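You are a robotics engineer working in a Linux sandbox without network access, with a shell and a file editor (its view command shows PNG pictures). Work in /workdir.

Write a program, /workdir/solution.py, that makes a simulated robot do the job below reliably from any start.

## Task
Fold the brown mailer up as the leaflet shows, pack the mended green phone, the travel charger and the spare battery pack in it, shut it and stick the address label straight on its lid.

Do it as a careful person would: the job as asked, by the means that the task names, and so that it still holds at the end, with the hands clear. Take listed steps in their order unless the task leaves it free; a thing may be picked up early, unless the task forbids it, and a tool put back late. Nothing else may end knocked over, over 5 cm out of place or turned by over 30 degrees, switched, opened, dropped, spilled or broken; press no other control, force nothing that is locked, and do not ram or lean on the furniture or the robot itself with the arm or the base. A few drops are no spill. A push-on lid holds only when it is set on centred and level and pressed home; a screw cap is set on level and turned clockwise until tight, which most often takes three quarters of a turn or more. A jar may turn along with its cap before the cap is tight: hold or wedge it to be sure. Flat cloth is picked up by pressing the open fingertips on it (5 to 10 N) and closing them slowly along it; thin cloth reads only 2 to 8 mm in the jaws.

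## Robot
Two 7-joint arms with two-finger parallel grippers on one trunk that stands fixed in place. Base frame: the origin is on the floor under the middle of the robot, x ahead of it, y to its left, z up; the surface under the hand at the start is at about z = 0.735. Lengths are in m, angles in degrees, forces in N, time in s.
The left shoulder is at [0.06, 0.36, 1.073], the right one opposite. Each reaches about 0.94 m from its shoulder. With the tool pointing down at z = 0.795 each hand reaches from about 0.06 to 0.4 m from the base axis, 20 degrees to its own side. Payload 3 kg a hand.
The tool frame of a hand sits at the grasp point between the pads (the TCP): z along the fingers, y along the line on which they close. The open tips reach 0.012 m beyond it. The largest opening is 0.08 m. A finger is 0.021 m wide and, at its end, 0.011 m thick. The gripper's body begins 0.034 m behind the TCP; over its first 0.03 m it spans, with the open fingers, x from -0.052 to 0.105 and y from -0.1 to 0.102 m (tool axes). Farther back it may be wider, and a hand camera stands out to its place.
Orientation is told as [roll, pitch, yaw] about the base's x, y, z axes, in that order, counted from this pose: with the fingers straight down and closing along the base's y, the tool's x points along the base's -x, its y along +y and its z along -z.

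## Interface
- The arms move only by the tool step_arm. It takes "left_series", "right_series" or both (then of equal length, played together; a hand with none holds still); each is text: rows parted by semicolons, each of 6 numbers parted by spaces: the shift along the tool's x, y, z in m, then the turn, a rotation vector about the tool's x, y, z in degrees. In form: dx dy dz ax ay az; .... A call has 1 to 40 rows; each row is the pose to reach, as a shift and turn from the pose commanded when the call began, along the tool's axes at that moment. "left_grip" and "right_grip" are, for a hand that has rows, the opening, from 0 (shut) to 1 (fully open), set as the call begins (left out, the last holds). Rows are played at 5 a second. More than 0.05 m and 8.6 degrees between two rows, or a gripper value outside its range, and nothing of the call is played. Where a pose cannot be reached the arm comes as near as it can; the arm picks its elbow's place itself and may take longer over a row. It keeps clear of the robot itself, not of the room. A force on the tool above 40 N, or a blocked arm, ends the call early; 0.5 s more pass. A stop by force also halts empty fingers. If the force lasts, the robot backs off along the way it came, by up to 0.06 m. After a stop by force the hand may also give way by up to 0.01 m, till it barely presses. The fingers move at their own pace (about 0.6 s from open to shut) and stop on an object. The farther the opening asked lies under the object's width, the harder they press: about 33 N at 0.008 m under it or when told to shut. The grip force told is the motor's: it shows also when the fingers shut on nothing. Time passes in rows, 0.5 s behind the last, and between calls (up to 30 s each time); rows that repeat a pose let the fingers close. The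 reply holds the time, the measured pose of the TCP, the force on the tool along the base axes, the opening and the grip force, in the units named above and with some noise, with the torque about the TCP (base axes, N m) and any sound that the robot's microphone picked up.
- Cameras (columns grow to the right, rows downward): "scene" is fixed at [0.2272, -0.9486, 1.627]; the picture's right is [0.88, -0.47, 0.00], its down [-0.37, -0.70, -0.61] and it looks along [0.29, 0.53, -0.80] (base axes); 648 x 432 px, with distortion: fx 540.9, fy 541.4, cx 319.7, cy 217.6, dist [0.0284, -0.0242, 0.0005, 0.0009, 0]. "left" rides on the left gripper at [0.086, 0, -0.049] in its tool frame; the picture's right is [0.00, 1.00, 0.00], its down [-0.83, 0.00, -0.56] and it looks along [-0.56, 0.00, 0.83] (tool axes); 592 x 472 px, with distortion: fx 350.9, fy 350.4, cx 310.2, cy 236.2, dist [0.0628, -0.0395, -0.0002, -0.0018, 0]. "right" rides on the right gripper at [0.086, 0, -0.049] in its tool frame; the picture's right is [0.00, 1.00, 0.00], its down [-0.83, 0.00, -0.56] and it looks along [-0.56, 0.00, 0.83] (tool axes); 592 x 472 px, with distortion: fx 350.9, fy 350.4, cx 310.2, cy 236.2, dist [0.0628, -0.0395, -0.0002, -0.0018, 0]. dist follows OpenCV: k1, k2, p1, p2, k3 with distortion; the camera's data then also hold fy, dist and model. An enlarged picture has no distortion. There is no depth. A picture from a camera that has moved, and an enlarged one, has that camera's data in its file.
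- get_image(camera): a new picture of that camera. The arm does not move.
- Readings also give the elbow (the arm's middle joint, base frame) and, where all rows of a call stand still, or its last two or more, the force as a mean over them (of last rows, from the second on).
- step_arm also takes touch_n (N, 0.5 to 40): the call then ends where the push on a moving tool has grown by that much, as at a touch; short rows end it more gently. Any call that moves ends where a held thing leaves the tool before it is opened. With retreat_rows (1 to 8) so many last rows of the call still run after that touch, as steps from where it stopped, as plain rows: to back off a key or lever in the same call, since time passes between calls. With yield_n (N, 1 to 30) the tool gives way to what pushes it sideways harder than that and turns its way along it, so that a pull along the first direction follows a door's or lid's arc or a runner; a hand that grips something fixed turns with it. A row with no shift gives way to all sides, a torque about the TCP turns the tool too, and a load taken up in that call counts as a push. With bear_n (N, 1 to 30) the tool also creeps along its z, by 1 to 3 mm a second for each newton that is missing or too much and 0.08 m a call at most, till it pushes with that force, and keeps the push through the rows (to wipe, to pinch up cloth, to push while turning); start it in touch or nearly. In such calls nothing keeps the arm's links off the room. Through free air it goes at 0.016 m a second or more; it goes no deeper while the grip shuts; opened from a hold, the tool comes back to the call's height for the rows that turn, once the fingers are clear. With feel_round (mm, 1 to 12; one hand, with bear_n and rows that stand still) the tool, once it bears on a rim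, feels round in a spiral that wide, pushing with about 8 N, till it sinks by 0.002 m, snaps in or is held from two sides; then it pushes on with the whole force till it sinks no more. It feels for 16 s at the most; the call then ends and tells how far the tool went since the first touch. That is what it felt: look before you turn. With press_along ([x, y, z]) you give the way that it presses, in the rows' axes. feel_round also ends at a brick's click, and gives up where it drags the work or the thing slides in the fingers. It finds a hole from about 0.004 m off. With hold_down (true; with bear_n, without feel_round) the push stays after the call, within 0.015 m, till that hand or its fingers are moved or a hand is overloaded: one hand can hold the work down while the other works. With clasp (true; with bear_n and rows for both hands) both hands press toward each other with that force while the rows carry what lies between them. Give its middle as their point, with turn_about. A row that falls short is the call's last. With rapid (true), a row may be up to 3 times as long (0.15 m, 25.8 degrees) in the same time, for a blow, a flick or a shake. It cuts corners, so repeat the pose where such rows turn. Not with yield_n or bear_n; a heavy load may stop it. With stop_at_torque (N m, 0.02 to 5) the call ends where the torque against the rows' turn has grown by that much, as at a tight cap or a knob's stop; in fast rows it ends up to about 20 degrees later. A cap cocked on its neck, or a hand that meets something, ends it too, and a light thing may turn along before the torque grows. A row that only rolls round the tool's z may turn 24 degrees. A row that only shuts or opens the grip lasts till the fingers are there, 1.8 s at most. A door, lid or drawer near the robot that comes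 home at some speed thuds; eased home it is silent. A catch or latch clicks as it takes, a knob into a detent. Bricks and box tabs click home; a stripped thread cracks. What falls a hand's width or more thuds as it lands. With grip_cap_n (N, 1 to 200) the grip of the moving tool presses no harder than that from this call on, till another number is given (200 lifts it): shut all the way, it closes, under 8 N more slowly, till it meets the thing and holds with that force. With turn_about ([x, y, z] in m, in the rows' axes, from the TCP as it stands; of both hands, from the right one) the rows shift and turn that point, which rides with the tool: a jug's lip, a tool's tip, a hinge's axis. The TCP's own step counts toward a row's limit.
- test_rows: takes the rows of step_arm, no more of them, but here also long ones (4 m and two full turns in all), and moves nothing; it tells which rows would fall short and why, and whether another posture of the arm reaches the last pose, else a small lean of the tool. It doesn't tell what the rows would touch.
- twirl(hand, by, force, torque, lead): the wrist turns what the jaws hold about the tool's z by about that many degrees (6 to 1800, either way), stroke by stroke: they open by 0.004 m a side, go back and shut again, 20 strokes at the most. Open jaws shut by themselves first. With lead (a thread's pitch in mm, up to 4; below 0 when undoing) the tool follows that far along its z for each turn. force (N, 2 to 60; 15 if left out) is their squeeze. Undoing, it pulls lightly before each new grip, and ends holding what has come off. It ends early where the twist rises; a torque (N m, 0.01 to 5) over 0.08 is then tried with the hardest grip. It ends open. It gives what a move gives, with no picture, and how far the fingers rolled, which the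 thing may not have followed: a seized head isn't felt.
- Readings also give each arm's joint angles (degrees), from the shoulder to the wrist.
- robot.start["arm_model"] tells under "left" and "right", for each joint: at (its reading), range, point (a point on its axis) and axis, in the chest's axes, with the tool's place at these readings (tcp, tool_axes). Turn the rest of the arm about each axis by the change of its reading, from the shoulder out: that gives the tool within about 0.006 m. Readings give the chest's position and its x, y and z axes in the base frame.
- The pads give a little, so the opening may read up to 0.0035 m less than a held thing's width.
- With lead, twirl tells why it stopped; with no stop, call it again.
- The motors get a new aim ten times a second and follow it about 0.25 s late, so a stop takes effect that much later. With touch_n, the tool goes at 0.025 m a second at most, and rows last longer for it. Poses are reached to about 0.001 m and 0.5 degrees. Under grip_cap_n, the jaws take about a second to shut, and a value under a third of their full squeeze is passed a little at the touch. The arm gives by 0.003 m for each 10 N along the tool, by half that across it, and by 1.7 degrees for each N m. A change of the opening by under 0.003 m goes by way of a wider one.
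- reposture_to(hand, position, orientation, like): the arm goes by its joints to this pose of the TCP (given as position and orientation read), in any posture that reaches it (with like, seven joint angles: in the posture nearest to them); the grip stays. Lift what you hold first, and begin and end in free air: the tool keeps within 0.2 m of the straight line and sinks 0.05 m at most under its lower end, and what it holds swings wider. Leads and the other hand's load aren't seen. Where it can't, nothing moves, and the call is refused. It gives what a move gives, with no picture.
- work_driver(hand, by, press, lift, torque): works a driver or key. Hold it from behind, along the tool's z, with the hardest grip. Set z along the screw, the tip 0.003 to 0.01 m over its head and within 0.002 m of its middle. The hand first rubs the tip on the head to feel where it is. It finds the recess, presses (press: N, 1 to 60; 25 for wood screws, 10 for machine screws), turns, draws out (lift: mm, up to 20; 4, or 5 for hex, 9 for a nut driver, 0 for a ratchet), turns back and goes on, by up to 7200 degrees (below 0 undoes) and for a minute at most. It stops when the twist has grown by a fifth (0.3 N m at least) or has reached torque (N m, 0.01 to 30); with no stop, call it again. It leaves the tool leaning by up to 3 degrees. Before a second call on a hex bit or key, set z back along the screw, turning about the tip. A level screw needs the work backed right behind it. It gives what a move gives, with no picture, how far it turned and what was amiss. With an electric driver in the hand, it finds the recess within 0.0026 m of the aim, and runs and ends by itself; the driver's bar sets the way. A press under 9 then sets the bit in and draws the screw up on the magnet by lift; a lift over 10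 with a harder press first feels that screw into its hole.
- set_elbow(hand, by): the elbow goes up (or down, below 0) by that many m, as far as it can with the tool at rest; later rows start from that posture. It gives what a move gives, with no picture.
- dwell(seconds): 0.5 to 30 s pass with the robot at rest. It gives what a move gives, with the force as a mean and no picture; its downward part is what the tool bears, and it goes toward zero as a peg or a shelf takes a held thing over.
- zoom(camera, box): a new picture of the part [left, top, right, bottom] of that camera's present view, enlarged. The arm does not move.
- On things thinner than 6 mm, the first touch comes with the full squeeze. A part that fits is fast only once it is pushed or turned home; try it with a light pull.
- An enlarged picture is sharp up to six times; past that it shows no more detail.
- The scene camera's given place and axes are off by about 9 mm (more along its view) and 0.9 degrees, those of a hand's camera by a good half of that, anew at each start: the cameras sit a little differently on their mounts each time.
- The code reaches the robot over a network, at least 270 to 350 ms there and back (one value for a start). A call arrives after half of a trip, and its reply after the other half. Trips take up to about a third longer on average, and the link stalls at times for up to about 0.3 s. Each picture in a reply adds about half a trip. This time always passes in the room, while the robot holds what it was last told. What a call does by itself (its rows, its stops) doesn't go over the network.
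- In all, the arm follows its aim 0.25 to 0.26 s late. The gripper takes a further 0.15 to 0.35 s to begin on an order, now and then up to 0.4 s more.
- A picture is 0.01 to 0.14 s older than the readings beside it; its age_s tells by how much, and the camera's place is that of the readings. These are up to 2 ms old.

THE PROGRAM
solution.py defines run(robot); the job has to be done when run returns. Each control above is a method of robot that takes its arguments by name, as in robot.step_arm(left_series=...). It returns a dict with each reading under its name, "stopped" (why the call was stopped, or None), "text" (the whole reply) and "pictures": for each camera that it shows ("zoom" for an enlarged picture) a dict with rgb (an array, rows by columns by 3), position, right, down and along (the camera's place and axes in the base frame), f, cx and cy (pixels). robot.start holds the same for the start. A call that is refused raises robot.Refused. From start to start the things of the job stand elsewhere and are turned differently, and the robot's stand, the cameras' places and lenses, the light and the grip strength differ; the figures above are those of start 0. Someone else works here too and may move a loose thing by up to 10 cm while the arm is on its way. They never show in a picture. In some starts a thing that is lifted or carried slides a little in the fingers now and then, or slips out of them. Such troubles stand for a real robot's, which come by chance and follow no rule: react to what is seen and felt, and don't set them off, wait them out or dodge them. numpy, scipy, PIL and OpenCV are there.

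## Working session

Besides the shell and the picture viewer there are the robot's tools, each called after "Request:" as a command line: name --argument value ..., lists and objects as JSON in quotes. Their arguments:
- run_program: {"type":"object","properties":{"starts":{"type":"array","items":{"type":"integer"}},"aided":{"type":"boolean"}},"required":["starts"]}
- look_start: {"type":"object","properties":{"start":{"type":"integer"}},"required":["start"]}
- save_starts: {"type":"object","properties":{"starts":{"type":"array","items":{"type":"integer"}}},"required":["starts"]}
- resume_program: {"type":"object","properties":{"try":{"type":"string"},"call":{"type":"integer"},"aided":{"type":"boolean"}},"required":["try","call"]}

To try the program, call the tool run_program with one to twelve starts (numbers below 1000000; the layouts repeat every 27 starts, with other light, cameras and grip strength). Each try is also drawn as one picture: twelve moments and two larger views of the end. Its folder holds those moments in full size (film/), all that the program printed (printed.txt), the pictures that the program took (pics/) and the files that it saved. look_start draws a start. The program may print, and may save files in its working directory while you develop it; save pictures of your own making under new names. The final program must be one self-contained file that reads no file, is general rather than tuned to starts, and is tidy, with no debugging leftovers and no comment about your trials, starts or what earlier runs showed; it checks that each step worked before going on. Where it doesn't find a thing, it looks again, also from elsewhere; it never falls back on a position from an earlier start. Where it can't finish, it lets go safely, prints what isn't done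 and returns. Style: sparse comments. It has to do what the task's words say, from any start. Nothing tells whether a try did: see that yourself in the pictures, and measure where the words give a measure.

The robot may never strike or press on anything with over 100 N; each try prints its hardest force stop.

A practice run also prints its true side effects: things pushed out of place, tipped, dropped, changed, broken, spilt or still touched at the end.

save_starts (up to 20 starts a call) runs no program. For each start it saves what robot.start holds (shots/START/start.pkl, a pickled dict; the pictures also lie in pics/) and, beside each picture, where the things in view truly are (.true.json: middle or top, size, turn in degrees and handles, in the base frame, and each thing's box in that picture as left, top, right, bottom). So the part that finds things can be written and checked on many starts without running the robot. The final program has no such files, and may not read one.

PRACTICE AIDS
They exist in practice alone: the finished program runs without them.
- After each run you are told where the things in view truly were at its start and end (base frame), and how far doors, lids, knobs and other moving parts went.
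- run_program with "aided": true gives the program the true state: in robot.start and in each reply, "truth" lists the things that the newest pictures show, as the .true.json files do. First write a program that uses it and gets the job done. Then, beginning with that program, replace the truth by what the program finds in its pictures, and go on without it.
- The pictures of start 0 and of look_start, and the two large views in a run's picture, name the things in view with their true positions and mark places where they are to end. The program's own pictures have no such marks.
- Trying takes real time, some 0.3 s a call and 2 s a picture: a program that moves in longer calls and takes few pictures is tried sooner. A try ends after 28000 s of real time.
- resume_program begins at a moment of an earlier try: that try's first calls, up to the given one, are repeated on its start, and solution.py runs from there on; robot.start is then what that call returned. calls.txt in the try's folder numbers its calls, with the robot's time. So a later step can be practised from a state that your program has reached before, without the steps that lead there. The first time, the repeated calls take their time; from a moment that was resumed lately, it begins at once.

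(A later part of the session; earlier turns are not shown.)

Request:
run_program --starts '[33,36,39,40,41,42,44,45,31,34,38,46]' --aided true

```text
start 33: the program ran to its end; ended at 1599 s after 729 calls; force stops 1, the hardest at 40 N; side effects: none; picture: runs/103_start33/film.png
truly, at the start (base frame, m): brown mailer middle [0.633, -0.465, 0.739], turned 160.0 degrees; mended green phone middle [0.483, -0.638, 0.747], turned -170.0 degrees; brown mailer inside top [0.631, -0.468, 0.741], turned 160.0 degrees; travel charger middle [0.7, -0.617, 0.751], turned 77.0 degrees; spare battery pack middle [0.836, -0.61, 0.743], turned -79.0 degrees; address label middle [0.619, 0.02, 0.81], turned -88.0 degrees; brown mailer right lid wing middle [0.479, -0.582, 0.738], turned to 0.2 degrees (shut 90.0, open 0.0); label feeder middle [0.662, 0.021, 0.772], turned -88.0 degrees; brown mailer right back ear middle [0.5, -0.502, 0.739], turned to -0.0 degrees (shut 90.0, open 0.0); brown mailer right inner wall middle [0.453, -0.4, 0.739], turned to -0.0 degrees (shut 90.0, open 0.0); brown mailer right wall top middle [0.484, -0.411, 0.739], turned to -0.0 degrees (shut 90.0, open 0.0); brown mailer right outer wall middle [0.516, -0.423, 0.739], turned to -0.2 degrees (shut 90.0, open 0.0); main board middle [0.157, -0.618, 0.745], turned -180.0 degrees; brown mailer lid middle [0.578, -0.617, 0.738], turned to -0.3 degrees (shut 90.0, open 0.0); brown mailer tuck flap middle [0.552, -0.69, 0.737], turned to 0.4 degrees (shut 90.0, open 0.0); thumb nut middle [0.54, 0.155, 0.744], turned 90.0 degrees
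truly, at the end (base frame, m): brown mailer middle [0.541, -0.276, 0.738], turned -88.0 degrees; brown mailer inside top [0.545, -0.276, 0.74], turned -88.0 degrees; address label middle [0.548, -0.275, 0.799], turned -87.0 degrees; brown mailer lid middle [0.546, -0.275, 0.797], turned to 95.9 degrees (shut 90.0, open 0.0); brown mailer right wall top middle [0.545, -0.366, 0.8], turned to 89.0 degrees (shut 90.0, open 0.0); brown mailer left wall top middle [0.538, -0.185, 0.8], turned to 88.9 degrees (shut 90.0, open 0.0); brown mailer back wall middle [0.594, -0.274, 0.769], turned to 86.7 degrees (shut 90.0, open 0.0); brown mailer left lid wing middle [0.544, -0.199, 0.775], turned to 103.1 degrees (shut 90.0, open 0.0); brown mailer right lid wing middle [0.55, -0.358, 0.775], turned to 89.0 degrees (shut 90.0, open 0.0); brown mailer tuck flap middle [0.495, -0.277, 0.768], turned to 83.0 degrees (shut 90.0, open 0.0); brown mailer right back ear middle [0.575, -0.365, 0.769], turned to 89.4 degrees (shut 90.0, open 0.0); brown mailer left back ear middle [0.568, -0.184, 0.769], turned to 89.4 degrees (shut 90.0, open 0.0); brown mailer right inner wall middle [0.544, -0.362, 0.77], turned to 90.3 degrees (shut 90.0, open 0.0); brown mailer left inner wall middle [0.538, -0.189, 0.77], turned to 90.4 degrees (shut 90.0, open 0.0); brown mailer front wall middle [0.486, -0.278, 0.769], turned to 83.6 degrees (shut 90.0, open 0.0); brown mailer right outer wall middle [0.545, -0.369, 0.769], turned to 89.5 degrees (shut 90.0, open 0.0)
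truly, parts that move: brown mailer right lid wing turns from 90 (shut) to 0 (open) degrees: 0.2 at the start, -18.5 to 158.2 on the way, 89 at the end; brown mailer right back ear turns from 90 (shut) to 0 (open) degrees: -0 at the start, -28.4 to 154.8 on the way, 89.4 at the end; brown mailer right inner wall turns from 90 (shut) to 0 (open) degrees: -0 at the start, -0.1 to 109.8 on the way, 90.3 at the end; brown mailer right wall top turns from 90 (shut) to 0 (open) degrees: -0 at the start, -1.4 to 92.2 on the way, 89 at the end; brown mailer right outer wall turns from 90 (shut) to 0 (open) degrees: -0.2 at the start, -11.8 to 90.5 on the way, 89.5 at the end; brown mailer lid turns from 90 (shut) to 0 (open) degrees: -0.3 at the start, -73.8 to 95.9 on the way, 95.9 at the end; brown mailer tuck flap turns from 90 (shut) to 0 (open) degrees: 0.4 at the start, -1 to 110.5 on the way, 83 at the end; brown mailer right front ear turns from 90 (shut) to 0 (open) degrees: -0 at the start, -28.1 to 170.4 on the way, 89.4 at the end

start 36: the program ran to its end; ended at 1584 s after 713 calls; force stops 0; side effects: none; picture: runs/103_start36/film.png
truly, at the start (base frame, m): brown mailer middle [0.58, -0.36, 0.739], turned -93.0 degrees; mended green phone middle [0.531, -0.611, 0.745], turned 102.0 degrees; brown mailer inside top [0.584, -0.361, 0.74], turned -93.0 degrees; travel charger middle [0.557, -0.705, 0.745], turned -97.0 degrees; spare battery pack middle [0.745, -0.605, 0.743], turned 85.0 degrees; address label middle [0.573, 0.015, 0.81], turned -90.0 degrees; label feeder middle [0.616, 0.015, 0.772], turned -90.0 degrees; brown mailer left inner wall middle [0.591, -0.17, 0.739], turned to 0.0 degrees (shut 90.0, open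 0.0); brown mailer left wall top middle [0.59, -0.203, 0.739], turned to 0.0 degrees (shut 90.0, open 0.0); brown mailer left front ear middle [0.506, -0.243, 0.739], turned to -0.0 degrees (shut 90.0, open 0.0); brown mailer left outer wall middle [0.588, -0.237, 0.739], turned to 0.0 degrees (shut 90.0, open 0.0); brown mailer right front ear middle [0.493, -0.468, 0.739], turned to -0.0 degrees (shut 90.0, open 0.0); thumb nut middle [0.49, 0.155, 0.744], turned 90.0 degrees; thumb nut middle [0.565, 0.155, 0.744], turned 90.0 degrees; brown mailer right wall top middle [0.571, -0.518, 0.74], turned to -1.1 degrees (shut 90.0, open 0.0); brown mailer right inner wall middle [0.569, -0.551, 0.739], turned to -1.3 degrees (shut 90.0, open 0.0)
truly, at the end (base frame, m): brown mailer middle [0.523, -0.274, 0.738], turned -90.0 degrees; brown mailer inside top [0.527, -0.274, 0.74], turned -90.0 degrees; address label middle [0.524, -0.275, 0.799], turned -90.0 degrees; brown mailer lid middle [0.525, -0.274, 0.797], turned to 93.4 degrees (shut 90.0, open 0.0); brown mailer left wall top middle [0.522, -0.183, 0.8], turned to 90.3 degrees (shut 90.0, open 0.0); brown mailer right wall top middle [0.523, -0.364, 0.8], turned to 88.7 degrees (shut 90.0, open 0.0); brown mailer back wall middle [0.575, -0.273, 0.769], turned to 89.3 degrees (shut 90.0, open 0.0); brown mailer left lid wing middle [0.525, -0.197, 0.776], turned to 103.0 degrees (shut 90.0, open 0.0); brown mailer right lid wing middle [0.527, -0.356, 0.775], turned to 89.1 degrees (shut 90.0, open 0.0); brown mailer left back ear middle [0.551, -0.183, 0.768], turned to 89.4 degrees (shut 90.0, open 0.0); brown mailer left inner wall middle [0.522, -0.187, 0.77], turned to 89.1 degrees (shut 90.0, open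 0.0); brown mailer tuck flap middle [0.475, -0.274, 0.768], turned to 85.8 degrees (shut 90.0, open 0.0); brown mailer right inner wall middle [0.523, -0.36, 0.77], turned to 90.7 degrees (shut 90.0, open 0.0); brown mailer right back ear middle [0.553, -0.363, 0.768], turned to 89.4 degrees (shut 90.0, open 0.0); brown mailer front wall middle [0.468, -0.274, 0.769], turned to 83.8 degrees (shut 90.0, open 0.0); brown mailer left outer wall middle [0.522, -0.18, 0.769], turned to 89.5 degrees (shut 90.0, open 0.0)
truly, parts that move: brown mailer left inner wall turns from 90 (shut) to 0 (open) degrees: 0 at the start, -0.1 to 110.3 on the way, 89.1 at the end; brown mailer left wall top turns from 90 (shut) to 0 (open) degrees: 0 at the start, 0 to 92.3 on the way, 90.3 at the end; brown mailer left front ear turns from 90 (shut) to 0 (open) degrees: -0 at the start, -9.6 to 155.5 on the way, 89.4 at the end; brown mailer left outer wall turns from 90 (shut) to 0 (open) degrees: 0 at the start, 0 to 90.6 on the way, 89.5 at the end; brown mailer right front ear turns from 90 (shut) to 0 (open) degrees: -0 at the start, -26.8 to 167.6 on the way, 89.4 at the end; brown mailer right wall top turns from 90 (shut) to 0 (open) degrees: -1.1 at the start, -1.2 to 95.4 on the way, 88.7 at the end; brown mailer right inner wall turns from 90 (shut) to 0 (open) degrees: -1.3 at the start, -1.4 to 109.7 on the way, 90.7 at the end; brown mailer right outer wall turns from 90 (shut) to 0 (open) degrees: 0.6 at the start, -0.5 to 90.5 on the way, 89.5 at the end

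start 39: the program ran to its end; ended at 1818 s after 814 calls; force stops 1, the hardest at 40 N; side effects: none; picture: runs/103_start39/film.png
truly, at the start (base frame, m): brown mailer middle [0.45, -0.431, 0.738], turned 28.0 degrees; mended green phone middle [0.413, -0.694, 0.743], turned -163.0 degrees; brown mailer inside top [0.448, -0.428, 0.74], turned 28.0 degrees; travel charger middle [0.598, -0.73, 0.745], turned 116.0 degrees; spare battery pack middle [0.702, -0.656, 0.743], turned -77.0 degrees; address label middle [0.446, -0.033, 0.81], turned -87.0 degrees; brown mailer front wall middle [0.489, -0.503, 0.738], turned to 0.0 degrees (shut 90.0, open 0.0); brown mailer left front ear middle [0.389, -0.555, 0.738], turned to -0.0 degrees (shut 90.0, open 0.0); brown mailer left outer wall middle [0.341, -0.49, 0.738], turned to -0.0 degrees (shut 90.0, open 0.0); brown mailer left wall top middle [0.311, -0.506, 0.738], turned to -0.0 degrees (shut 90.0, open 0.0); brown mailer right front ear middle [0.587, -0.449, 0.738], turned to -0.0 degrees (shut 90.0, open 0.0); brown mailer back wall middle [0.411, -0.359, 0.738], turned to -0.0 degrees (shut 90.0, open 0.0); label feeder middle [0.489, -0.031, 0.772], turned -87.0 degrees; brown mailer left back ear middle [0.313, -0.414, 0.738], turned to 0.0 degrees (shut 90.0, open 0.0); brown mailer right outer wall middle [0.559, -0.372, 0.738], turned to -0.0 degrees (shut 90.0, open 0.0); brown mailer left inner wall middle [0.282, -0.522, 0.738], turned to -0.0 degrees (shut 90.0, open 0.0)
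truly, at the end (base frame, m): brown mailer middle [0.518, -0.273, 0.738], turned -89.0 degrees; brown mailer inside top [0.522, -0.273, 0.74], turned -89.0 degrees; address label middle [0.524, -0.274, 0.799], turned -89.0 degrees; brown mailer lid middle [0.523, -0.273, 0.797], turned to 95.0 degrees (shut 90.0, open 0.0); brown mailer left wall top middle [0.516, -0.183, 0.8], turned to 89.5 degrees (shut 90.0, open 0.0); brown mailer right wall top middle [0.52, -0.363, 0.8], turned to 85.9 degrees (shut 90.0, open 0.0); brown mailer back wall middle [0.571, -0.272, 0.769], turned to 87.6 degrees (shut 90.0, open 0.0); brown mailer left lid wing middle [0.522, -0.196, 0.775], turned to 102.9 degrees (shut 90.0, open 0.0); brown mailer right lid wing middle [0.525, -0.354, 0.775], turned to 91.6 degrees (shut 90.0, open 0.0); brown mailer left back ear middle [0.546, -0.182, 0.768], turned to 89.4 degrees (shut 90.0, open 0.0); brown mailer tuck flap middle [0.471, -0.274, 0.768], turned to 84.0 degrees (shut 90.0, open 0.0); brown mailer left inner wall middle [0.516, -0.187, 0.77], turned to 89.8 degrees (shut 90.0, open 0.0); brown mailer right back ear middle [0.551, -0.362, 0.768], turned to 89.4 degrees (shut 90.0, open 0.0); brown mailer right inner wall middle [0.52, -0.359, 0.77], turned to 93.4 degrees (shut 90.0, open 0.0); brown mailer front wall middle [0.464, -0.274, 0.769], turned to 84.4 degrees (shut 90.0, open 0.0); brown mailer left outer wall middle [0.516, -0.179, 0.769], turned to 89.5 degrees (shut 90.0, open 0.0)
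truly, parts that move: brown mailer front wall turns from 90 (shut) to 0 (open) degrees: 0 at the start, 0 to 149.5 on the way, 84.4 at the end; brown mailer left front ear turns from 90 (shut) to 0 (open) degrees: -0 at the start, -11.3 to 156.6 on the way, 89.4 at the end; brown mailer left outer wall turns from 90 (shut) to 0 (open) degrees: -0 at the start, -0 to 90.6 on the way, 89.5 at the end; brown mailer left wall top turns from 90 (shut) to 0 (open) degrees: -0 at the start, -1 to 96.9 on the way, 89.5 at the end; brown mailer right front ear turns from 90 (shut) to 0 (open) degrees: -0 at the start, -29.9 to 170 on the way, 89.4 at the end; brown mailer back wall turns from 90 (shut) to 0 (open) degrees: -0 at the start, -0.1 to 150.6 on the way, 87.6 at the end; brown mailer left back ear turns from 90 (shut) to 0 (open) degrees: 0 at the start, -34.9 to 149.8 on the way, 89.4 at the end; brown mailer right outer wall turns from 90 (shut) to 0 (open) degrees: -0 at the start, -5.5 to 90.8 on the way, 89.5 at the end

start 40: the program ran to its end; ended at 1713 s after 773 calls; force stops 0; side effects: none; picture: runs/103_start40/film.png
truly, at the start (base frame, m): brown mailer middle [0.616, -0.436, 0.739], turned -90.0 degrees; mended green phone middle [0.527, -0.579, 0.747], turned -12.0 degrees; brown mailer inside top [0.62, -0.436, 0.74], turned -90.0 degrees; travel charger middle [0.693, -0.676, 0.745], turned -65.0 degrees; spare battery pack middle [0.606, -0.667, 0.746], turned 0.0 degrees; address label middle [0.623, 0.015, 0.81], turned -90.0 degrees; label feeder middle [0.666, 0.015, 0.772], turned -90.0 degrees; thumb nut middle [0.615, 0.155, 0.744], turned 90.0 degrees; thumb nut middle [0.54, 0.155, 0.744], turned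 90.0 degrees; brown mailer left inner wall middle [0.617, -0.245, 0.739], turned to 0.0 degrees (shut 90.0, open 0.0); brown mailer front wall middle [0.535, -0.436, 0.739], turned to -0.0 degrees (shut 90.0, open 0.0); pressure plate middle [0.755, 0.17, 0.749], turned -90.0 degrees; thumb nut middle [0.615, 0.225, 0.744], turned 90.0 degrees; thumb nut middle [0.54, 0.225, 0.744], turned 90.0 degrees; brown mailer left wall top middle [0.617, -0.278, 0.739], turned to 0.0 degrees (shut 90.0, open 0.0); brown mailer left front ear middle [0.536, -0.323, 0.739], turned to -0.0 degrees (shut 90.0, open 0.0)
truly, at the end (base frame, m): brown mailer middle [0.538, -0.274, 0.738], turned -86.0 degrees; brown mailer inside top [0.542, -0.274, 0.74], turned -86.0 degrees; address label middle [0.541, -0.276, 0.799], turned -86.0 degrees; brown mailer lid middle [0.541, -0.274, 0.797], turned to 93.5 degrees (shut 90.0, open 0.0); brown mailer left wall top middle [0.532, -0.184, 0.8], turned to 87.6 degrees (shut 90.0, open 0.0); brown mailer right wall top middle [0.545, -0.364, 0.8], turned to 88.8 degrees (shut 90.0, open 0.0); brown mailer back wall middle [0.59, -0.271, 0.769], turned to 89.1 degrees (shut 90.0, open 0.0); brown mailer left lid wing middle [0.536, -0.197, 0.776], turned to 103.1 degrees (shut 90.0, open 0.0); brown mailer right lid wing middle [0.548, -0.356, 0.775], turned to 89.0 degrees (shut 90.0, open 0.0); brown mailer tuck flap middle [0.491, -0.278, 0.768], turned to 85.7 degrees (shut 90.0, open 0.0); brown mailer left inner wall middle [0.532, -0.188, 0.77], turned to 91.7 degrees (shut 90.0, open 0.0); brown mailer left back ear middle [0.561, -0.182, 0.768], turned to 89.4 degrees (shut 90.0, open 0.0); brown mailer right inner wall middle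 [0.545, -0.361, 0.77], turned to 90.5 degrees (shut 90.0, open 0.0); brown mailer front wall middle [0.484, -0.278, 0.769], turned to 83.6 degrees (shut 90.0, open 0.0); brown mailer right back ear middle [0.574, -0.362, 0.768], turned to 89.4 degrees (shut 90.0, open 0.0); brown mailer left outer wall middle [0.531, -0.181, 0.769], turned to 89.5 degrees (shut 90.0, open 0.0)
truly, parts that move: brown mailer left inner wall turns from 90 (shut) to 0 (open) degrees: 0 at the start, -0.6 to 127.4 on the way, 91.7 at the end; brown mailer front wall turns from 90 (shut) to 0 (open) degrees: -0 at the start, -0 to 148.3 on the way, 83.6 at the end; brown mailer left wall top turns from 90 (shut) to 0 (open) degrees: 0 at the start, -0.3 to 90.3 on the way, 87.6 at the end; brown mailer left front ear turns from 90 (shut) to 0 (open) degrees: -0 at the start, -9.4 to 151.8 on the way, 89.4 at the end; brown mailer right front ear turns from 90 (shut) to 0 (open) degrees: -1.4 at the start, -26.7 to 170.1 on the way, 89.4 at the end; brown mailer left outer wall turns from 90 (shut) to 0 (open) degrees: 0 at the start, -0.3 to 90.5 on the way, 89.5 at the end; brown mailer right outer wall turns from 90 (shut) to 0 (open) degrees: -0.9 at the start, -4.3 to 90.8 on the way, 89.5 at the end; brown mailer back wall turns from 90 (shut) to 0 (open) degrees: -0 at the start, -1 to 148.6 on the way, 89.1 at the end

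start 41: the program ran to its end; ended at 1773 s after 774 calls; force stops 1, the hardest at 40 N; side effects: none; picture: runs/103_start41/film.png
truly, at the start (base frame, m): brown mailer middle [0.515, -0.426, 0.739], turned -79.0 degrees; mended green phone middle [0.511, -0.658, 0.746], turned 7.0 degrees; brown mailer inside top [0.519, -0.425, 0.74], turned -79.0 degrees; travel charger middle [0.762, -0.649, 0.745], turned 56.0 degrees; spare battery pack middle [0.63, -0.633, 0.745], turned -75.0 degrees; address label middle [0.555, 0.014, 0.81], turned -87.0 degrees; label feeder middle [0.598, 0.016, 0.772], turned -87.0 degrees; brown mailer front wall middle [0.435, -0.441, 0.739], turned to 0.0 degrees (shut 90.0, open 0.0); brown mailer right front ear middle [0.457, -0.552, 0.739], turned to -0.0 degrees (shut 90.0, open 0.0); brown mailer right outer wall middle [0.538, -0.548, 0.739], turned to -0.6 degrees (shut 90.0, open 0.0); thumb nut middle [0.565, 0.155, 0.744], turned 90.0 degrees; thumb nut middle [0.49, 0.155, 0.744], turned 90.0 degrees; brown mailer left front ear middle [0.415, -0.33, 0.739], turned to 0.1 degrees (shut 90.0, open 0.0); brown mailer right wall top middle [0.544, -0.581, 0.738], turned to -0.7 degrees (shut 90.0, open 0.0); brown mailer back wall middle [0.596, -0.411, 0.739], turned to -0.1 degrees (shut 90.0, open 0.0); brown mailer left outer wall middle [0.492, -0.304, 0.739], turned to 0.1 degrees (shut 90.0, open 0.0)
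truly, at the end (base frame, m): brown mailer middle [0.53, -0.285, 0.738], turned -89.0 degrees; brown mailer inside top [0.534, -0.285, 0.74], turned -89.0 degrees; address label middle [0.534, -0.285, 0.799], turned -89.0 degrees; brown mailer lid middle [0.533, -0.285, 0.797], turned to 93.7 degrees (shut 90.0, open 0.0); brown mailer left wall top middle [0.528, -0.194, 0.799], turned to 91.1 degrees (shut 90.0, open 0.0); brown mailer right wall top middle [0.532, -0.375, 0.8], turned to 88.5 degrees (shut 90.0, open 0.0); brown mailer back wall middle [0.582, -0.283, 0.769], turned to 88.9 degrees (shut 90.0, open 0.0); brown mailer left lid wing middle [0.532, -0.208, 0.776], turned to 103.0 degrees (shut 90.0, open 0.0); brown mailer right lid wing middle [0.535, -0.366, 0.775], turned to 91.8 degrees (shut 90.0, open 0.0); brown mailer tuck flap middle [0.482, -0.286, 0.768], turned to 85.4 degrees (shut 90.0, open 0.0); brown mailer left back ear middle [0.557, -0.194, 0.768], turned to 89.4 degrees (shut 90.0, open 0.0); brown mailer left inner wall middle [0.528, -0.198, 0.77], turned to 88.2 degrees (shut 90.0, open 0.0); brown mailer right inner wall middle [0.532, -0.371, 0.77], turned to 90.8 degrees (shut 90.0, open 0.0); brown mailer right back ear middle [0.561, -0.374, 0.768], turned to 89.4 degrees (shut 90.0, open 0.0); brown mailer front wall middle [0.475, -0.286, 0.769], turned to 83.9 degrees (shut 90.0, open 0.0); brown mailer left outer wall middle [0.528, -0.191, 0.769], turned to 89.5 degrees (shut 90.0, open 0.0)
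truly, parts that move: brown mailer front wall turns from 90 (shut) to 0 (open) degrees: 0 at the start, 0 to 149.3 on the way, 83.9 at the end; brown mailer right front ear turns from 90 (shut) to 0 (open) degrees: -0 at the start, -29.5 to 171.5 on the way, 89.4 at the end; brown mailer right outer wall turns from 90 (shut) to 0 (open) degrees: -0.6 at the start, -4.4 to 90.4 on the way, 89.5 at the end; brown mailer left front ear turns from 90 (shut) to 0 (open) degrees: 0.1 at the start, -11.3 to 154.4 on the way, 89.4 at the end; brown mailer right wall top turns from 90 (shut) to 0 (open) degrees: -0.7 at the start, -1.2 to 98.5 on the way, 88.5 at the end; brown mailer back wall turns from 90 (shut) to 0 (open) degrees: -0.1 at the start, -0.2 to 150.4 on the way, 88.9 at the end; brown mailer left outer wall turns from 90 (shut) to 0 (open) degrees: 0.1 at the start, -0.1 to 90.5 on the way, 89.5 at the end; brown mailer left wall top turns from 90 (shut) to 0 (open) degrees: 0 at the start, 0 to 97 on the way, 91.1 at the end

start 42: the program ran to its end; ended at 1635 s after 762 calls; force stops 0; side effects: none; picture: runs/103_start42/film.png
truly, at the start (base frame, m): brown mailer middle [0.504, -0.378, 0.738], turned -69.0 degrees; mended green phone middle [0.439, -0.641, 0.743], turned -89.0 degrees; brown mailer inside top [0.508, -0.376, 0.74], turned -69.0 degrees; travel charger middle [0.737, -0.673, 0.745], turned -80.0 degrees; spare battery pack middle [0.579, -0.725, 0.743], turned 26.0 degrees; address label middle [0.529, -0.034, 0.81], turned -87.0 degrees; brown mailer right front ear middle [0.471, -0.512, 0.738], turned to -0.0 degrees (shut 90.0, open 0.0); brown mailer front wall middle [0.428, -0.407, 0.738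], turned to 0.0 degrees (shut 90.0, open 0.0); label feeder middle [0.572, -0.032, 0.772], turned -87.0 degrees; brown mailer right outer wall middle [0.55, -0.493, 0.738], turned to -0.0 degrees (shut 90.0, open 0.0); brown mailer right wall top middle [0.562, -0.525, 0.738], turned to -0.0 degrees (shut 90.0, open 0.0); brown mailer right inner wall middle [0.574, -0.555, 0.738], turned to -0.0 degrees (shut 90.0, open 0.0); brown mailer right back ear middle [0.621, -0.453, 0.738], turned to 0.0 degrees (shut 90.0, open 0.0); brown mailer left front ear middle [0.388, -0.302, 0.738], turned to -0.0 degrees (shut 90.0, open 0.0); brown mailer back wall middle [0.581, -0.348, 0.738], turned to -0.0 degrees (shut 90.0, open 0.0); brown mailer left lid wing middle [0.618, -0.221, 0.738], turned to 0.0 degrees (shut 90.0, open 0.0)
truly, at the end (base frame, m): brown mailer middle [0.517, -0.276, 0.738], turned -84.0 degrees; brown mailer inside top [0.521, -0.275, 0.74], turned -84.0 degrees; address label middle [0.52, -0.276, 0.799], turned -84.0 degrees; brown mailer lid middle [0.52, -0.275, 0.797], turned to 93.7 degrees (shut 90.0, open 0.0); brown mailer right wall top middle [0.526, -0.365, 0.8], turned to 88.2 degrees (shut 90.0, open 0.0); brown mailer left wall top middle [0.508, -0.186, 0.799], turned to 91.0 degrees (shut 90.0, open 0.0); brown mailer back wall middle [0.569, -0.271, 0.769], turned to 88.9 degrees (shut 90.0, open 0.0); brown mailer left lid wing middle [0.513, -0.198, 0.775], turned to 102.9 degrees (shut 90.0, open 0.0); brown mailer right lid wing middle [0.529, -0.357, 0.775], turned to 90.0 degrees (shut 90.0, open 0.0); brown mailer tuck flap middle [0.47, -0.28, 0.768], turned to 85.4 degrees (shut 90.0, open 0.0); brown mailer right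 back ear middle [0.555, -0.362, 0.768], turned to 89.4 degrees (shut 90.0, open 0.0); brown mailer left back ear middle [0.538, -0.183, 0.768], turned to 89.4 degrees (shut 90.0, open 0.0); brown mailer right inner wall middle [0.525, -0.362, 0.77], turned to 91.1 degrees (shut 90.0, open 0.0); brown mailer left inner wall middle [0.509, -0.189, 0.77], turned to 88.3 degrees (shut 90.0, open 0.0); brown mailer front wall middle [0.463, -0.281, 0.769], turned to 84.1 degrees (shut 90.0, open 0.0); brown mailer right outer wall middle [0.526, -0.369, 0.769], turned to 89.5 degrees (shut 90.0, open 0.0)
truly, parts that move: brown mailer right front ear turns from 90 (shut) to 0 (open) degrees: -0 at the start, -27.7 to 168.9 on the way, 89.4 at the end; brown mailer front wall turns from 90 (shut) to 0 (open) degrees: 0 at the start, -0.1 to 148.8 on the way, 84.1 at the end; brown mailer right outer wall turns from 90 (shut) to 0 (open) degrees: -0 at the start, -1.1 to 90.4 on the way, 89.5 at the end; brown mailer right wall top turns from 90 (shut) to 0 (open) degrees: -0 at the start, -1.2 to 95.4 on the way, 88.2 at the end; brown mailer right inner wall turns from 90 (shut) to 0 (open) degrees: -0 at the start, -0.1 to 109.7 on the way, 91.1 at the end; brown mailer right back ear turns from 90 (shut) to 0 (open) degrees: 0 at the start, -30.5 to 160.2 on the way, 89.4 at the end; brown mailer left front ear turns from 90 (shut) to 0 (open) degrees: -0 at the start, -9.9 to 157.2 on the way, 89.4 at the end; brown mailer back wall turns from 90 (shut) to 0 (open) degrees: -0 at the start, -0.1 to 149.7 on the way, 88.9 at the end

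start 44: the program ran to its end; ended at 1637 s after 728 calls; force stops 2, the hardest at 49 N; side effects: none; picture: runs/103_start44/film.png
truly, at the start (base frame, m): brown mailer middle [0.544, -0.471, 0.739], turned 126.0 degrees; mended green phone middle [0.463, -0.715, 0.743], turned -80.0 degrees; brown mailer inside top [0.541, -0.473, 0.74], turned 126.0 degrees; travel charger middle [0.572, -0.687, 0.745], turned -82.0 degrees; spare battery pack middle [0.726, -0.541, 0.747], turned 23.0 degrees; address label middle [0.523, -0.035, 0.81], turned -90.0 degrees; label feeder middle [0.566, -0.035, 0.772], turned -90.0 degrees; brown mailer back wall middle [0.477, -0.519, 0.739], turned to 0.0 degrees (shut 90.0, open 0.0); brown mailer lid middle [0.412, -0.565, 0.739], turned to 0.0 degrees (shut 90.0, open 0.0); brown mailer right back ear middle [0.413, -0.426, 0.739], turned to 0.0 degrees (shut 90.0, open 0.0); brown mailer right lid wing middle [0.351, -0.481, 0.739], turned to -0.0 degrees (shut 90.0, open 0.0); thumb nut middle [0.515, 0.105, 0.744], turned 90.0 degrees; brown mailer tuck flap middle [0.349, -0.61, 0.739], turned to -0.0 degrees (shut 90.0, open 0.0); brown mailer right outer wall middle [0.472, -0.37, 0.739], turned to 0.0 degrees (shut 90.0, open 0.0); brown mailer left lid wing middle [0.472, -0.65, 0.739], turned to 0.1 degrees (shut 90.0, open 0.0); thumb nut middle [0.44, 0.105, 0.744], turned 90.0 degrees
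truly, at the end (base frame, m): brown mailer middle [0.512, -0.275, 0.738], turned -85.0 degrees; brown mailer inside top [0.516, -0.274, 0.74], turned -85.0 degrees; spare battery pack middle [0.513, -0.303, 0.748], turned 93.0 degrees; address label middle [0.514, -0.276, 0.799], turned -84.0 degrees; brown mailer lid middle [0.515, -0.274, 0.797], turned to 93.6 degrees (shut 90.0, open 0.0); brown mailer right wall top middle [0.52, -0.364, 0.8], turned to 89.3 degrees (shut 90.0, open 0.0); brown mailer left wall top middle [0.505, -0.185, 0.8], turned to 89.8 degrees (shut 90.0, open 0.0); brown mailer back wall middle [0.564, -0.27, 0.769], turned to 89.0 degrees (shut 90.0, open 0.0); brown mailer left lid wing middle [0.509, -0.198, 0.776], turned to 103.0 degrees (shut 90.0, open 0.0); brown mailer right lid wing middle [0.522, -0.356, 0.775], turned to 89.0 degrees (shut 90.0, open 0.0); brown mailer tuck flap middle [0.465, -0.278, 0.768], turned to 85.6 degrees (shut 90.0, open 0.0); brown mailer right back ear middle [0.549, -0.362, 0.768], turned to 89.4 degrees (shut 90.0, open 0.0); brown mailer right inner wall middle [0.519, -0.361, 0.77], turned to 90.0 degrees (shut 90.0, open 0.0); brown mailer left back ear middle [0.534, -0.182, 0.768], turned to 89.4 degrees (shut 90.0, open 0.0); brown mailer left inner wall middle [0.505, -0.188, 0.77], turned to 89.5 degrees (shut 90.0, open 0.0); brown mailer front wall middle [0.458, -0.279, 0.769], turned to 85.4 degrees (shut 90.0, open 0.0)
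truly, parts that move: brown mailer back wall turns from 90 (shut) to 0 (open) degrees: 0 at the start, -0.1 to 148.3 on the way, 89 at the end; brown mailer lid turns from 90 (shut) to 0 (open) degrees: 0 at the start, -74.5 to 93.6 on the way, 93.6 at the end; brown mailer right back ear turns from 90 (shut) to 0 (open) degrees: 0 at the start, -27.3 to 157.1 on the way, 89.4 at the end; brown mailer right lid wing turns from 90 (shut) to 0 (open) degrees: -0 at the start, -17.8 to 154.2 on the way, 89 at the end; brown mailer tuck flap turns from 90 (shut) to 0 (open) degrees: -0 at the start, -0.9 to 115.4 on the way, 85.6 at the end; brown mailer right outer wall turns from 90 (shut) to 0 (open) degrees: 0 at the start, -17.9 to 90.3 on the way, 89.5 at the end; brown mailer left lid wing turns from 90 (shut) to 0 (open) degrees: 0.1 at the start, -1.6 to 172 on the way, 103 at the end; brown mailer left back ear turns from 90 (shut) to 0 (open) degrees: -0 at the start, -27.3 to 147.5 on the way, 89.4 at the end

start 45: the program ran to its end; ended at 1554 s after 716 calls; force stops 1, the hardest at 41 N; side effects: none; picture: runs/103_start45/film.png
truly, at the start (base frame, m): brown mailer middle [0.565, -0.447, 0.739], turned -166.0 degrees; mended green phone middle [0.563, -0.793, 0.743], turned -168.0 degrees; brown mailer inside top [0.566, -0.451, 0.74], turned -166.0 degrees; travel charger middle [0.433, -0.67, 0.745], turned -5.0 degrees; spare battery pack middle [0.664, -0.697, 0.747], turned 81.0 degrees; address label middle [0.533, -0.032, 0.81], turned -90.0 degrees; label feeder middle [0.576, -0.032, 0.772], turned -90.0 degrees; coin motor middle [0.117, -0.73, 0.745], turned -180.0 degrees; earpiece middle [0.117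, -0.79, 0.745], turned -180.0 degrees; thumb nut middle [0.515, 0.105, 0.744], turned 90.0 degrees; thumb nut middle [0.44, 0.105, 0.744], turned 90.0 degrees; thumb nut middle [0.515, 0.175, 0.744], turned 90.0 degrees; thumb nut middle [0.44, 0.175, 0.744], turned 90.0 degrees; pressure plate middle [0.655, 0.12, 0.749], turned -90.0 degrees; brown mailer front wall middle [0.546, -0.368, 0.739], turned to 0.0 degrees (shut 90.0, open 0.0); brown mailer right inner wall middle [0.38, -0.493, 0.739], turned to 0.0 degrees (shut 90.0, open 0.0)
truly, at the end (base frame, m): brown mailer middle [0.505, -0.276, 0.738], turned -83.0 degrees; brown mailer inside top [0.509, -0.276, 0.74], turned -83.0 degrees; address label middle [0.511, -0.275, 0.799], turned -82.0 degrees; brown mailer lid middle [0.513, -0.275, 0.797], turned to 98.5 degrees (shut 90.0, open 0.0); brown mailer left wall top middle [0.493, -0.187, 0.8], turned to 83.1 degrees (shut 90.0, open 0.0); brown mailer right wall top middle [0.517, -0.366, 0.8], turned to 88.5 degrees (shut 90.0, open 0.0); brown mailer back wall middle [0.559, -0.269, 0.769], turned to 84.1 degrees (shut 90.0, open 0.0); brown mailer left lid wing middle [0.504, -0.199, 0.775], turned to 103.0 degrees (shut 90.0, open 0.0); brown mailer right lid wing middle [0.524, -0.357, 0.775], turned to 89.0 degrees (shut 90.0, open 0.0); brown mailer right back ear middle [0.548, -0.361, 0.77], turned to 89.4 degrees (shut 90.0, open 0.0); brown mailer left back ear middle [0.525, -0.183, 0.77], turned to 89.4 degrees (shut 90.0, open 0.0); brown mailer tuck flap middle [0.46, -0.282, 0.768], turned to 80.0 degrees (shut 90.0, open 0.0); brown mailer left inner wall middle [0.494, -0.191, 0.771], turned to 96.1 degrees (shut 90.0, open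 0.0); brown mailer right inner wall middle [0.516, -0.362, 0.77], turned to 90.8 degrees (shut 90.0, open 0.0); brown mailer front wall middle [0.451, -0.283, 0.769], turned to 83.8 degrees (shut 90.0, open 0.0); brown mailer right outer wall middle [0.517, -0.369, 0.769], turned to 89.5 degrees (shut 90.0, open 0.0)
truly, parts that move: brown mailer front wall turns from 90 (shut) to 0 (open) degrees: 0 at the start, 0 to 148.3 on the way, 83.8 at the end; brown mailer right inner wall turns from 90 (shut) to 0 (open) degrees: 0 at the start, -0.1 to 109.8 on the way, 90.8 at the end; brown mailer right back ear turns from 90 (shut) to 0 (open) degrees: -0 at the start, -25.7 to 151.9 on the way, 89.4 at the end; brown mailer right outer wall turns from 90 (shut) to 0 (open) degrees: 0.1 at the start, -4.1 to 90.8 on the way, 89.5 at the end; brown mailer right wall top turns from 90 (shut) to 0 (open) degrees: 0 at the start, -1.3 to 94.7 on the way, 88.5 at the end; brown mailer back wall turns from 90 (shut) to 0 (open) degrees: -0 at the start, -0.1 to 148 on the way, 84.1 at the end; brown mailer right lid wing turns from 90 (shut) to 0 (open) degrees: -0 at the start, -13.7 to 163.7 on the way, 89 at the end; brown mailer right front ear turns from 90 (shut) to 0 (open) degrees: 0 at the start, -27 to 171.2 on the way, 89.4 at the end

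start 31: the program ran to its end; ended at 1571 s after 707 calls; force stops 0; side effects: none; picture: runs/103_start31/film.png
truly, at the start (base frame, m): brown mailer middle [0.565, -0.37, 0.738], turned 103.0 degrees; mended green phone middle [0.402, -0.824, 0.743], turned -69.0 degrees; brown mailer inside top [0.562, -0.371, 0.74], turned 103.0 degrees; travel charger middle [0.458, -0.729, 0.745], turned -8.0 degrees; spare battery pack middle [0.55, -0.777, 0.743], turned 136.0 degrees; address label middle [0.473, -0.085, 0.81], turned -90.0 degrees; label feeder middle [0.516, -0.085, 0.772], turned -90.0 degrees; brown mailer left lid wing middle [0.43, -0.508, 0.738], turned to 0.0 degrees (shut 90.0, open 0.0); thumb nut middle [0.465, 0.055, 0.744], turned 90.0 degrees; brown mailer tuck flap middle [0.332, -0.424, 0.738], turned to -0.0 degrees (shut 90.0, open 0.0); brown mailer left back ear middle [0.512, -0.498, 0.738], turned to 0.0 degrees (shut 90.0, open 0.0); brown mailer lid middle [0.407, -0.407, 0.738], turned to -0.0 degrees (shut 90.0, open 0.0); brown mailer right inner wall middle [0.523, -0.184, 0.738], turned to -0.0 degrees (shut 90.0, open 0.0); thumb nut middle [0.39, 0.055, 0.744], turned 90.0 degrees; brown mailer right wall top middle [0.53, -0.217, 0.738], turned to -0.0 degrees (shut 90.0, open 0.0); pressure plate middle [0.605, 0.07, 0.749], turned -90.0 degrees
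truly, at the end (base frame, m): brown mailer middle [0.508, -0.29, 0.738], turned -88.0 degrees; brown mailer inside top [0.512, -0.289, 0.74], turned -88.0 degrees; address label middle [0.507, -0.291, 0.799], turned -88.0 degrees; brown mailer lid middle [0.51, -0.29, 0.797], turned to 93.1 degrees (shut 90.0, open 0.0); brown mailer right wall top middle [0.511, -0.38, 0.8], turned to 88.7 degrees (shut 90.0, open 0.0); brown mailer left wall top middle [0.504, -0.199, 0.8], turned to 89.7 degrees (shut 90.0, open 0.0); brown mailer back wall middle [0.559, -0.288, 0.769], turned to 89.6 degrees (shut 90.0, open 0.0); brown mailer left lid wing middle [0.508, -0.213, 0.776], turned to 102.9 degrees (shut 90.0, open 0.0); brown mailer right lid wing middle [0.513, -0.372, 0.775], turned to 89.0 degrees (shut 90.0, open 0.0); brown mailer tuck flap middle [0.459, -0.291, 0.768], turned to 86.2 degrees (shut 90.0, open 0.0); brown mailer right inner wall middle [0.51, -0.376, 0.77], turned to 90.6 degrees (shut 90.0, open 0.0); brown mailer front wall middle [0.454, -0.291, 0.769], turned to 85.2 degrees (shut 90.0, open 0.0); brown mailer left inner wall middle [0.505, -0.203, 0.77], turned to 89.6 degrees (shut 90.0, open 0.0); brown mailer left back ear middle [0.534, -0.199, 0.768], turned to 89.4 degrees (shut 90.0, open 0.0); brown mailer right outer wall middle [0.511, -0.383, 0.769], turned to 89.5 degrees (shut 90.0, open 0.0); brown mailer left outer wall middle [0.504, -0.196, 0.769], turned to 89.5 degrees (shut 90.0, open 0.0)
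truly, parts that move: brown mailer left lid wing turns from 90 (shut) to 0 (open) degrees: 0 at the start, -1.9 to 172 on the way, 102.9 at the end; brown mailer tuck flap turns from 90 (shut) to 0 (open) degrees: -0 at the start, -0 to 114.6 on the way, 86.2 at the end; brown mailer left back ear turns from 90 (shut) to 0 (open) degrees: 0 at the start, -29.8 to 148.1 on the way, 89.4 at the end; brown mailer lid turns from 90 (shut) to 0 (open) degrees: -0 at the start, -73.5 to 93.1 on the way, 93.1 at the end; brown mailer right inner wall turns from 90 (shut) to 0 (open) degrees: -0 at the start, -0 to 109.5 on the way, 90.6 at the end; brown mailer right wall top turns from 90 (shut) to 0 (open) degrees: -0 at the start, -1.3 to 98.9 on the way, 88.7 at the end; brown mailer back wall turns from 90 (shut) to 0 (open) degrees: -0 at the start, -0.1 to 149.2 on the way, 89.6 at the end; brown mailer left outer wall turns from 90 (shut) to 0 (open) degrees: -0 at the start, -0 to 91.3 on the way, 89.5 at the end

start 34: the program ran to its end; ended at 1598 s after 702 calls; force stops 0; side effects: none; picture: runs/103_start34/film.png
truly, at the start (base frame, m): brown mailer middle [0.547, -0.282, 0.738], turned 132.0 degrees; mended green phone middle [0.558, -0.632, 0.743], turned 1.0 degrees; brown mailer inside top [0.544, -0.285, 0.74], turned 132.0 degrees; travel charger middle [0.399, -0.657, 0.745], turned 134.0 degrees; spare battery pack middle [0.644, -0.739, 0.743], turned 92.0 degrees; address label middle [0.466, 0.021, 0.81], turned -95.0 degrees; label feeder middle [0.509, 0.017, 0.772], turned -95.0 degrees; brown mailer right inner wall middle [0.421, -0.139, 0.738], turned to -0.0 degrees (shut 90.0, open 0.0); brown mailer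 right front ear middle [0.533, -0.145, 0.738], turned to -0.0 degrees (shut 90.0, open 0.0); brown mailer right wall top middle [0.442, -0.164, 0.738], turned to -0.0 degrees (shut 90.0, open 0.0); brown mailer left lid wing middle [0.495, -0.468, 0.738], turned to 0.0 degrees (shut 90.0, open 0.0); brown mailer right outer wall middle [0.465, -0.189, 0.738], turned to -0.0 degrees (shut 90.0, open 0.0); brown mailer tuck flap middle [0.368, -0.441, 0.738], turned to -0.0 degrees (shut 90.0, open 0.0); brown mailer lid middle [0.425, -0.39, 0.738], turned to -0.0 degrees (shut 90.0, open 0.0); brown mailer left back ear middle [0.561, -0.42, 0.738], turned to 0.0 degrees (shut 90.0, open 0.0); brown mailer right back ear middle [0.412, -0.251, 0.738], turned to 0.0 degrees (shut 90.0, open 0.0)
truly, at the end (base frame, m): brown mailer middle [0.511, -0.274, 0.738], turned -83.0 degrees; brown mailer inside top [0.515, -0.274, 0.74], turned -83.0 degrees; address label middle [0.515, -0.272, 0.799], turned -83.0 degrees; brown mailer lid middle [0.516, -0.274, 0.797], turned to 95.2 degrees (shut 90.0, open 0.0); brown mailer right wall top middle [0.522, -0.364, 0.8], turned to 89.1 degrees (shut 90.0, open 0.0); brown mailer left wall top middle [0.5, -0.185, 0.8], turned to 90.0 degrees (shut 90.0, open 0.0); brown mailer back wall middle [0.564, -0.268, 0.769], turned to 87.5 degrees (shut 90.0, open 0.0); brown mailer left lid wing middle [0.507, -0.197, 0.775], turned to 103.0 degrees (shut 90.0, open 0.0); brown mailer right lid wing middle [0.526, -0.355, 0.775], turned to 89.7 degrees (shut 90.0, open 0.0); brown mailer tuck flap middle [0.465, -0.28, 0.768], turned to 83.8 degrees (shut 90.0, open 0.0); brown mailer right back ear middle [0.552, -0.36, 0.769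], turned to 89.4 degrees (shut 90.0, open 0.0); brown mailer right inner wall middle [0.522, -0.36, 0.77], turned to 90.2 degrees (shut 90.0, open 0.0); brown mailer left back ear middle [0.53, -0.181, 0.769], turned to 89.4 degrees (shut 90.0, open 0.0); brown mailer left inner wall middle [0.501, -0.189, 0.77], turned to 89.3 degrees (shut 90.0, open 0.0); brown mailer front wall middle [0.457, -0.281, 0.769], turned to 83.9 degrees (shut 90.0, open 0.0); brown mailer right outer wall middle [0.523, -0.367, 0.769], turned to 89.5 degrees (shut 90.0, open 0.0)
truly, parts that move: brown mailer right inner wall turns from 90 (shut) to 0 (open) degrees: -0 at the start, -0.1 to 110.8 on the way, 90.2 at the end; brown mailer right front ear turns from 90 (shut) to 0 (open) degrees: -0 at the start, -27.1 to 169 on the way, 89.4 at the end; brown mailer right wall top turns from 90 (shut) to 0 (open) degrees: -0 at the start, -1.2 to 98.6 on the way, 89.1 at the end; brown mailer left lid wing turns from 90 (shut) to 0 (open) degrees: 0 at the start, 0 to 172 on the way, 103 at the end; brown mailer right outer wall turns from 90 (shut) to 0 (open) degrees: -0 at the start, -1.4 to 90.4 on the way, 89.5 at the end; brown mailer tuck flap turns from 90 (shut) to 0 (open) degrees: -0 at the start, -0 to 111 on the way, 83.8 at the end; brown mailer lid turns from 90 (shut) to 0 (open) degrees: -0 at the start, -74 to 95.2 on the way, 95.2 at the end; brown mailer left back ear turns from 90 (shut) to 0 (open) degrees: 0 at the start, -27.5 to 148.3 on the way, 89.4 at the end

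start 38: the program ran to its end; ended at 1186 s after 534 calls; force stops 2, the hardest at 40 N; side effects: none; picture: runs/103_start38/film.png
truly, at the start (base frame, m): brown mailer middle [0.661, -0.39, 0.738], turned 86.0 degrees; mended green phone middle [0.539, -0.695, 0.743], turned 30.0 degrees; brown mailer inside top [0.657, -0.389, 0.74], turned 86.0 degrees; travel charger middle [0.416, -0.724, 0.745], turned -125.0 degrees; spare battery pack middle [0.649, -0.767, 0.743], turned 9.0 degrees; address label middle [0.516, 0.013, 0.81], turned -87.0 degrees; label feeder middle [0.559, 0.015, 0.772], turned -87.0 degrees; brown mailer left lid wing middle [0.491, -0.482, 0.738], turned to 0.0 degrees (shut 90.0, open 0.0); brown mailer right lid wing middle [0.506, -0.274, 0.738], turned to 0.0 degrees (shut 90.0, open 0.0); thumb nut middle [0.515, 0.155, 0.744], turned 90.0 degrees; thumb nut middle [0.44, 0.155, 0.744], turned 90.0 degrees; brown mailer tuck flap middle [0.422, -0.373, 0.738], turned to -0.0 degrees (shut 90.0, open 0.0); brown mailer right back ear middle [0.588, -0.272, 0.738], turned to 0.0 degrees (shut 90.0, open 0.0); brown mailer right inner wall middle [0.674, -0.199, 0.738], turned to -0.0 degrees (shut 90.0, open 0.0); brown mailer lid middle [0.499, -0.378, 0.738], turned to -0.0 degrees (shut 90.0, open 0.0); brown mailer right wall top middle [0.672, -0.232, 0.738], turned to -0.0 degrees (shut 90.0, open 0.0)
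truly, at the end (base frame, m): brown mailer middle [0.508, -0.342, 0.738], turned -85.0 degrees; mended green phone middle [0.521, -0.804, 0.743], turned 30.0 degrees; brown mailer inside top [0.512, -0.341, 0.74], turned -85.0 degrees; travel charger middle [0.484, -0.459, 0.747], turned -84.0 degrees; spare battery pack middle [0.521, -0.369, 0.748], turned -85.0 degrees; address label middle [0.516, 0.013, 0.81], turned -87.0 degrees; brown mailer tuck flap middle [0.642, -0.33, 0.899], turned to 18.8 degrees (shut 90.0, open 0.0); brown mailer lid middle [0.599, -0.333, 0.837], turned to -35.6 degrees (shut 90.0, open 0.0); brown mailer right lid wing middle [0.608, -0.437, 0.837], turned to -0.1 degrees (shut 90.0, open 0.0); brown mailer left lid wing middle [0.589, -0.23, 0.837], turned to 0.2 degrees (shut 90.0, open 0.0); brown mailer right wall top middle [0.516, -0.431, 0.799], turned to 92.0 degrees (shut 90.0, open 0.0); brown mailer left wall top middle [0.5, -0.252, 0.8], turned to 89.6 degrees (shut 90.0, open 0.0); brown mailer back wall middle [0.563, -0.337, 0.769], turned to 84.2 degrees (shut 90.0, open 0.0); brown mailer front wall middle [0.456, -0.346, 0.769], turned to 88.2 degrees (shut 90.0, open 0.0); brown mailer right inner wall middle [0.516, -0.428, 0.77], turned to 87.3 degrees (shut 90.0, open 0.0); brown mailer left inner wall middle [0.501, -0.255, 0.77], turned to 89.7 degrees (shut 90.0, open 0.0)
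truly, parts that move: brown mailer left lid wing turns from 90 (shut) to 0 (open) degrees: 0 at the start, 0 to 0.6 on the way, 0.2 at the end; brown mailer right lid wing turns from 90 (shut) to 0 (open) degrees: 0 at the start, -15.1 to 4.9 on the way, -0.1 at the end; brown mailer tuck flap turns from 90 (shut) to 0 (open) degrees: -0 at the start, -0 to 53.8 on the way, 18.8 at the end; brown mailer right back ear turns from 90 (shut) to 0 (open) degrees: 0 at the start, -28 to 155.3 on the way, 89.4 at the end; brown mailer right inner wall turns from 90 (shut) to 0 (open) degrees: -0 at the start, -0 to 110 on the way, 87.3 at the end; brown mailer lid turns from 90 (shut) to 0 (open) degrees: -0 at the start, -72.2 to 12.5 on the way, -35.6 at the end; brown mailer right wall top turns from 90 (shut) to 0 (open) degrees: -0 at the start, -1.3 to 95.3 on the way, 92 at the end; brown mailer back wall turns from 90 (shut) to 0 (open) degrees: -0 at the start, -0.1 to 148.9 on the way, 84.2 at the end

start 46: the program ran to its end; ended at 1533 s after 703 calls; force stops 0; side effects: none; picture: runs/103_start46/film.png
truly, at the start (base frame, m): brown mailer middle [0.616, -0.397, 0.739], turned 175.0 degrees; mended green phone middle [0.484, -0.778, 0.743], turned 152.0 degrees; brown mailer inside top [0.616, -0.401, 0.74], turned 175.0 degrees; travel charger middle [0.627, -0.685, 0.745], turned -84.0 degrees; spare battery pack middle [0.576, -0.643, 0.748], turned 84.0 degrees; address label middle [0.569, -0.029, 0.81], turned -92.0 degrees; brown mailer right lid wing middle [0.499, -0.55, 0.739], turned to 0.0 degrees (shut 90.0, open 0.0); brown mailer right back ear middle [0.498, -0.468, 0.739], turned to -0.0 degrees (shut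 90.0, open 0.0); label feeder middle [0.612, -0.031, 0.772], turned -92.0 degrees; brown mailer right inner wall middle [0.426, -0.381, 0.739], turned to -0.0 degrees (shut 90.0, open 0.0); brown mailer right wall top middle [0.459, -0.384, 0.739], turned to -0.0 degrees (shut 90.0, open 0.0); brown mailer lid middle [0.603, -0.559, 0.739], turned to -0.3 degrees (shut 90.0, open 0.0); brown mailer tuck flap middle [0.596, -0.635, 0.738], turned to -1.0 degrees (shut 90.0, open 0.0); brown mailer right outer wall middle [0.493, -0.386, 0.739], turned to -0.0 degrees (shut 90.0, open 0.0); brown mailer back wall middle [0.61, -0.479, 0.739], turned to -0.0 degrees (shut 90.0, open 0.0); thumb nut middle [0.49, 0.105, 0.744], turned 90.0 degrees
truly, at the end (base frame, m): brown mailer middle [0.508, -0.283, 0.738], turned -84.0 degrees; brown mailer inside top [0.512, -0.282, 0.74], turned -84.0 degrees; address label middle [0.512, -0.284, 0.799], turned -84.0 degrees; brown mailer lid middle [0.511, -0.282, 0.797], turned to 93.6 degrees (shut 90.0, open 0.0); brown mailer left wall top middle [0.499, -0.193, 0.799], turned to 91.3 degrees (shut 90.0, open 0.0); brown mailer right wall top middle [0.517, -0.372, 0.799], turned to 90.5 degrees (shut 90.0, open 0.0); brown mailer back wall middle [0.56, -0.277, 0.769], turned to 89.1 degrees (shut 90.0, open 0.0); brown mailer left lid wing middle [0.504, -0.206, 0.775], turned to 102.9 degrees (shut 90.0, open 0.0); brown mailer right lid wing middle [0.52, -0.364, 0.775], turned to 89.0 degrees (shut 90.0, open 0.0); brown mailer tuck flap middle [0.46, -0.288, 0.768], turned to 85.6 degrees (shut 90.0, open 0.0); brown mailer left back ear middle [0.528, -0.19, 0.768], turned to 89.4 degrees (shut 90.0, open 0.0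); brown mailer left inner wall middle [0.499, -0.197, 0.77], turned to 88.1 degrees (shut 90.0, open 0.0); brown mailer right back ear middle [0.546, -0.369, 0.768], turned to 89.4 degrees (shut 90.0, open 0.0); brown mailer right inner wall middle [0.517, -0.369, 0.77], turned to 88.9 degrees (shut 90.0, open 0.0); brown mailer front wall middle [0.454, -0.288, 0.769], turned to 85.2 degrees (shut 90.0, open 0.0); brown mailer left outer wall middle [0.499, -0.19, 0.769], turned to 89.5 degrees (shut 90.0, open 0.0)
truly, parts that move: brown mailer right lid wing turns from 90 (shut) to 0 (open) degrees: 0 at the start, -9.7 to 158.1 on the way, 89 at the end; brown mailer right back ear turns from 90 (shut) to 0 (open) degrees: -0 at the start, -35.1 to 161.7 on the way, 89.4 at the end; brown mailer right inner wall turns from 90 (shut) to 0 (open) degrees: -0 at the start, -0 to 106.1 on the way, 88.9 at the end; brown mailer right wall top turns from 90 (shut) to 0 (open) degrees: -0 at the start, -1.2 to 96.2 on the way, 90.5 at the end; brown mailer lid turns from 90 (shut) to 0 (open) degrees: -0.3 at the start, -73.8 to 93.6 on the way, 93.6 at the end; brown mailer tuck flap turns from 90 (shut) to 0 (open) degrees: -1 at the start, -1.5 to 114.1 on the way, 85.6 at the end; brown mailer right outer wall turns from 90 (shut) to 0 (open) degrees: -0 at the start, -0.6 to 90.5 on the way, 89.5 at the end; brown mailer back wall turns from 90 (shut) to 0 (open) degrees: -0 at the start, -0.1 to 150.8 on the way, 89.1 at the end
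```

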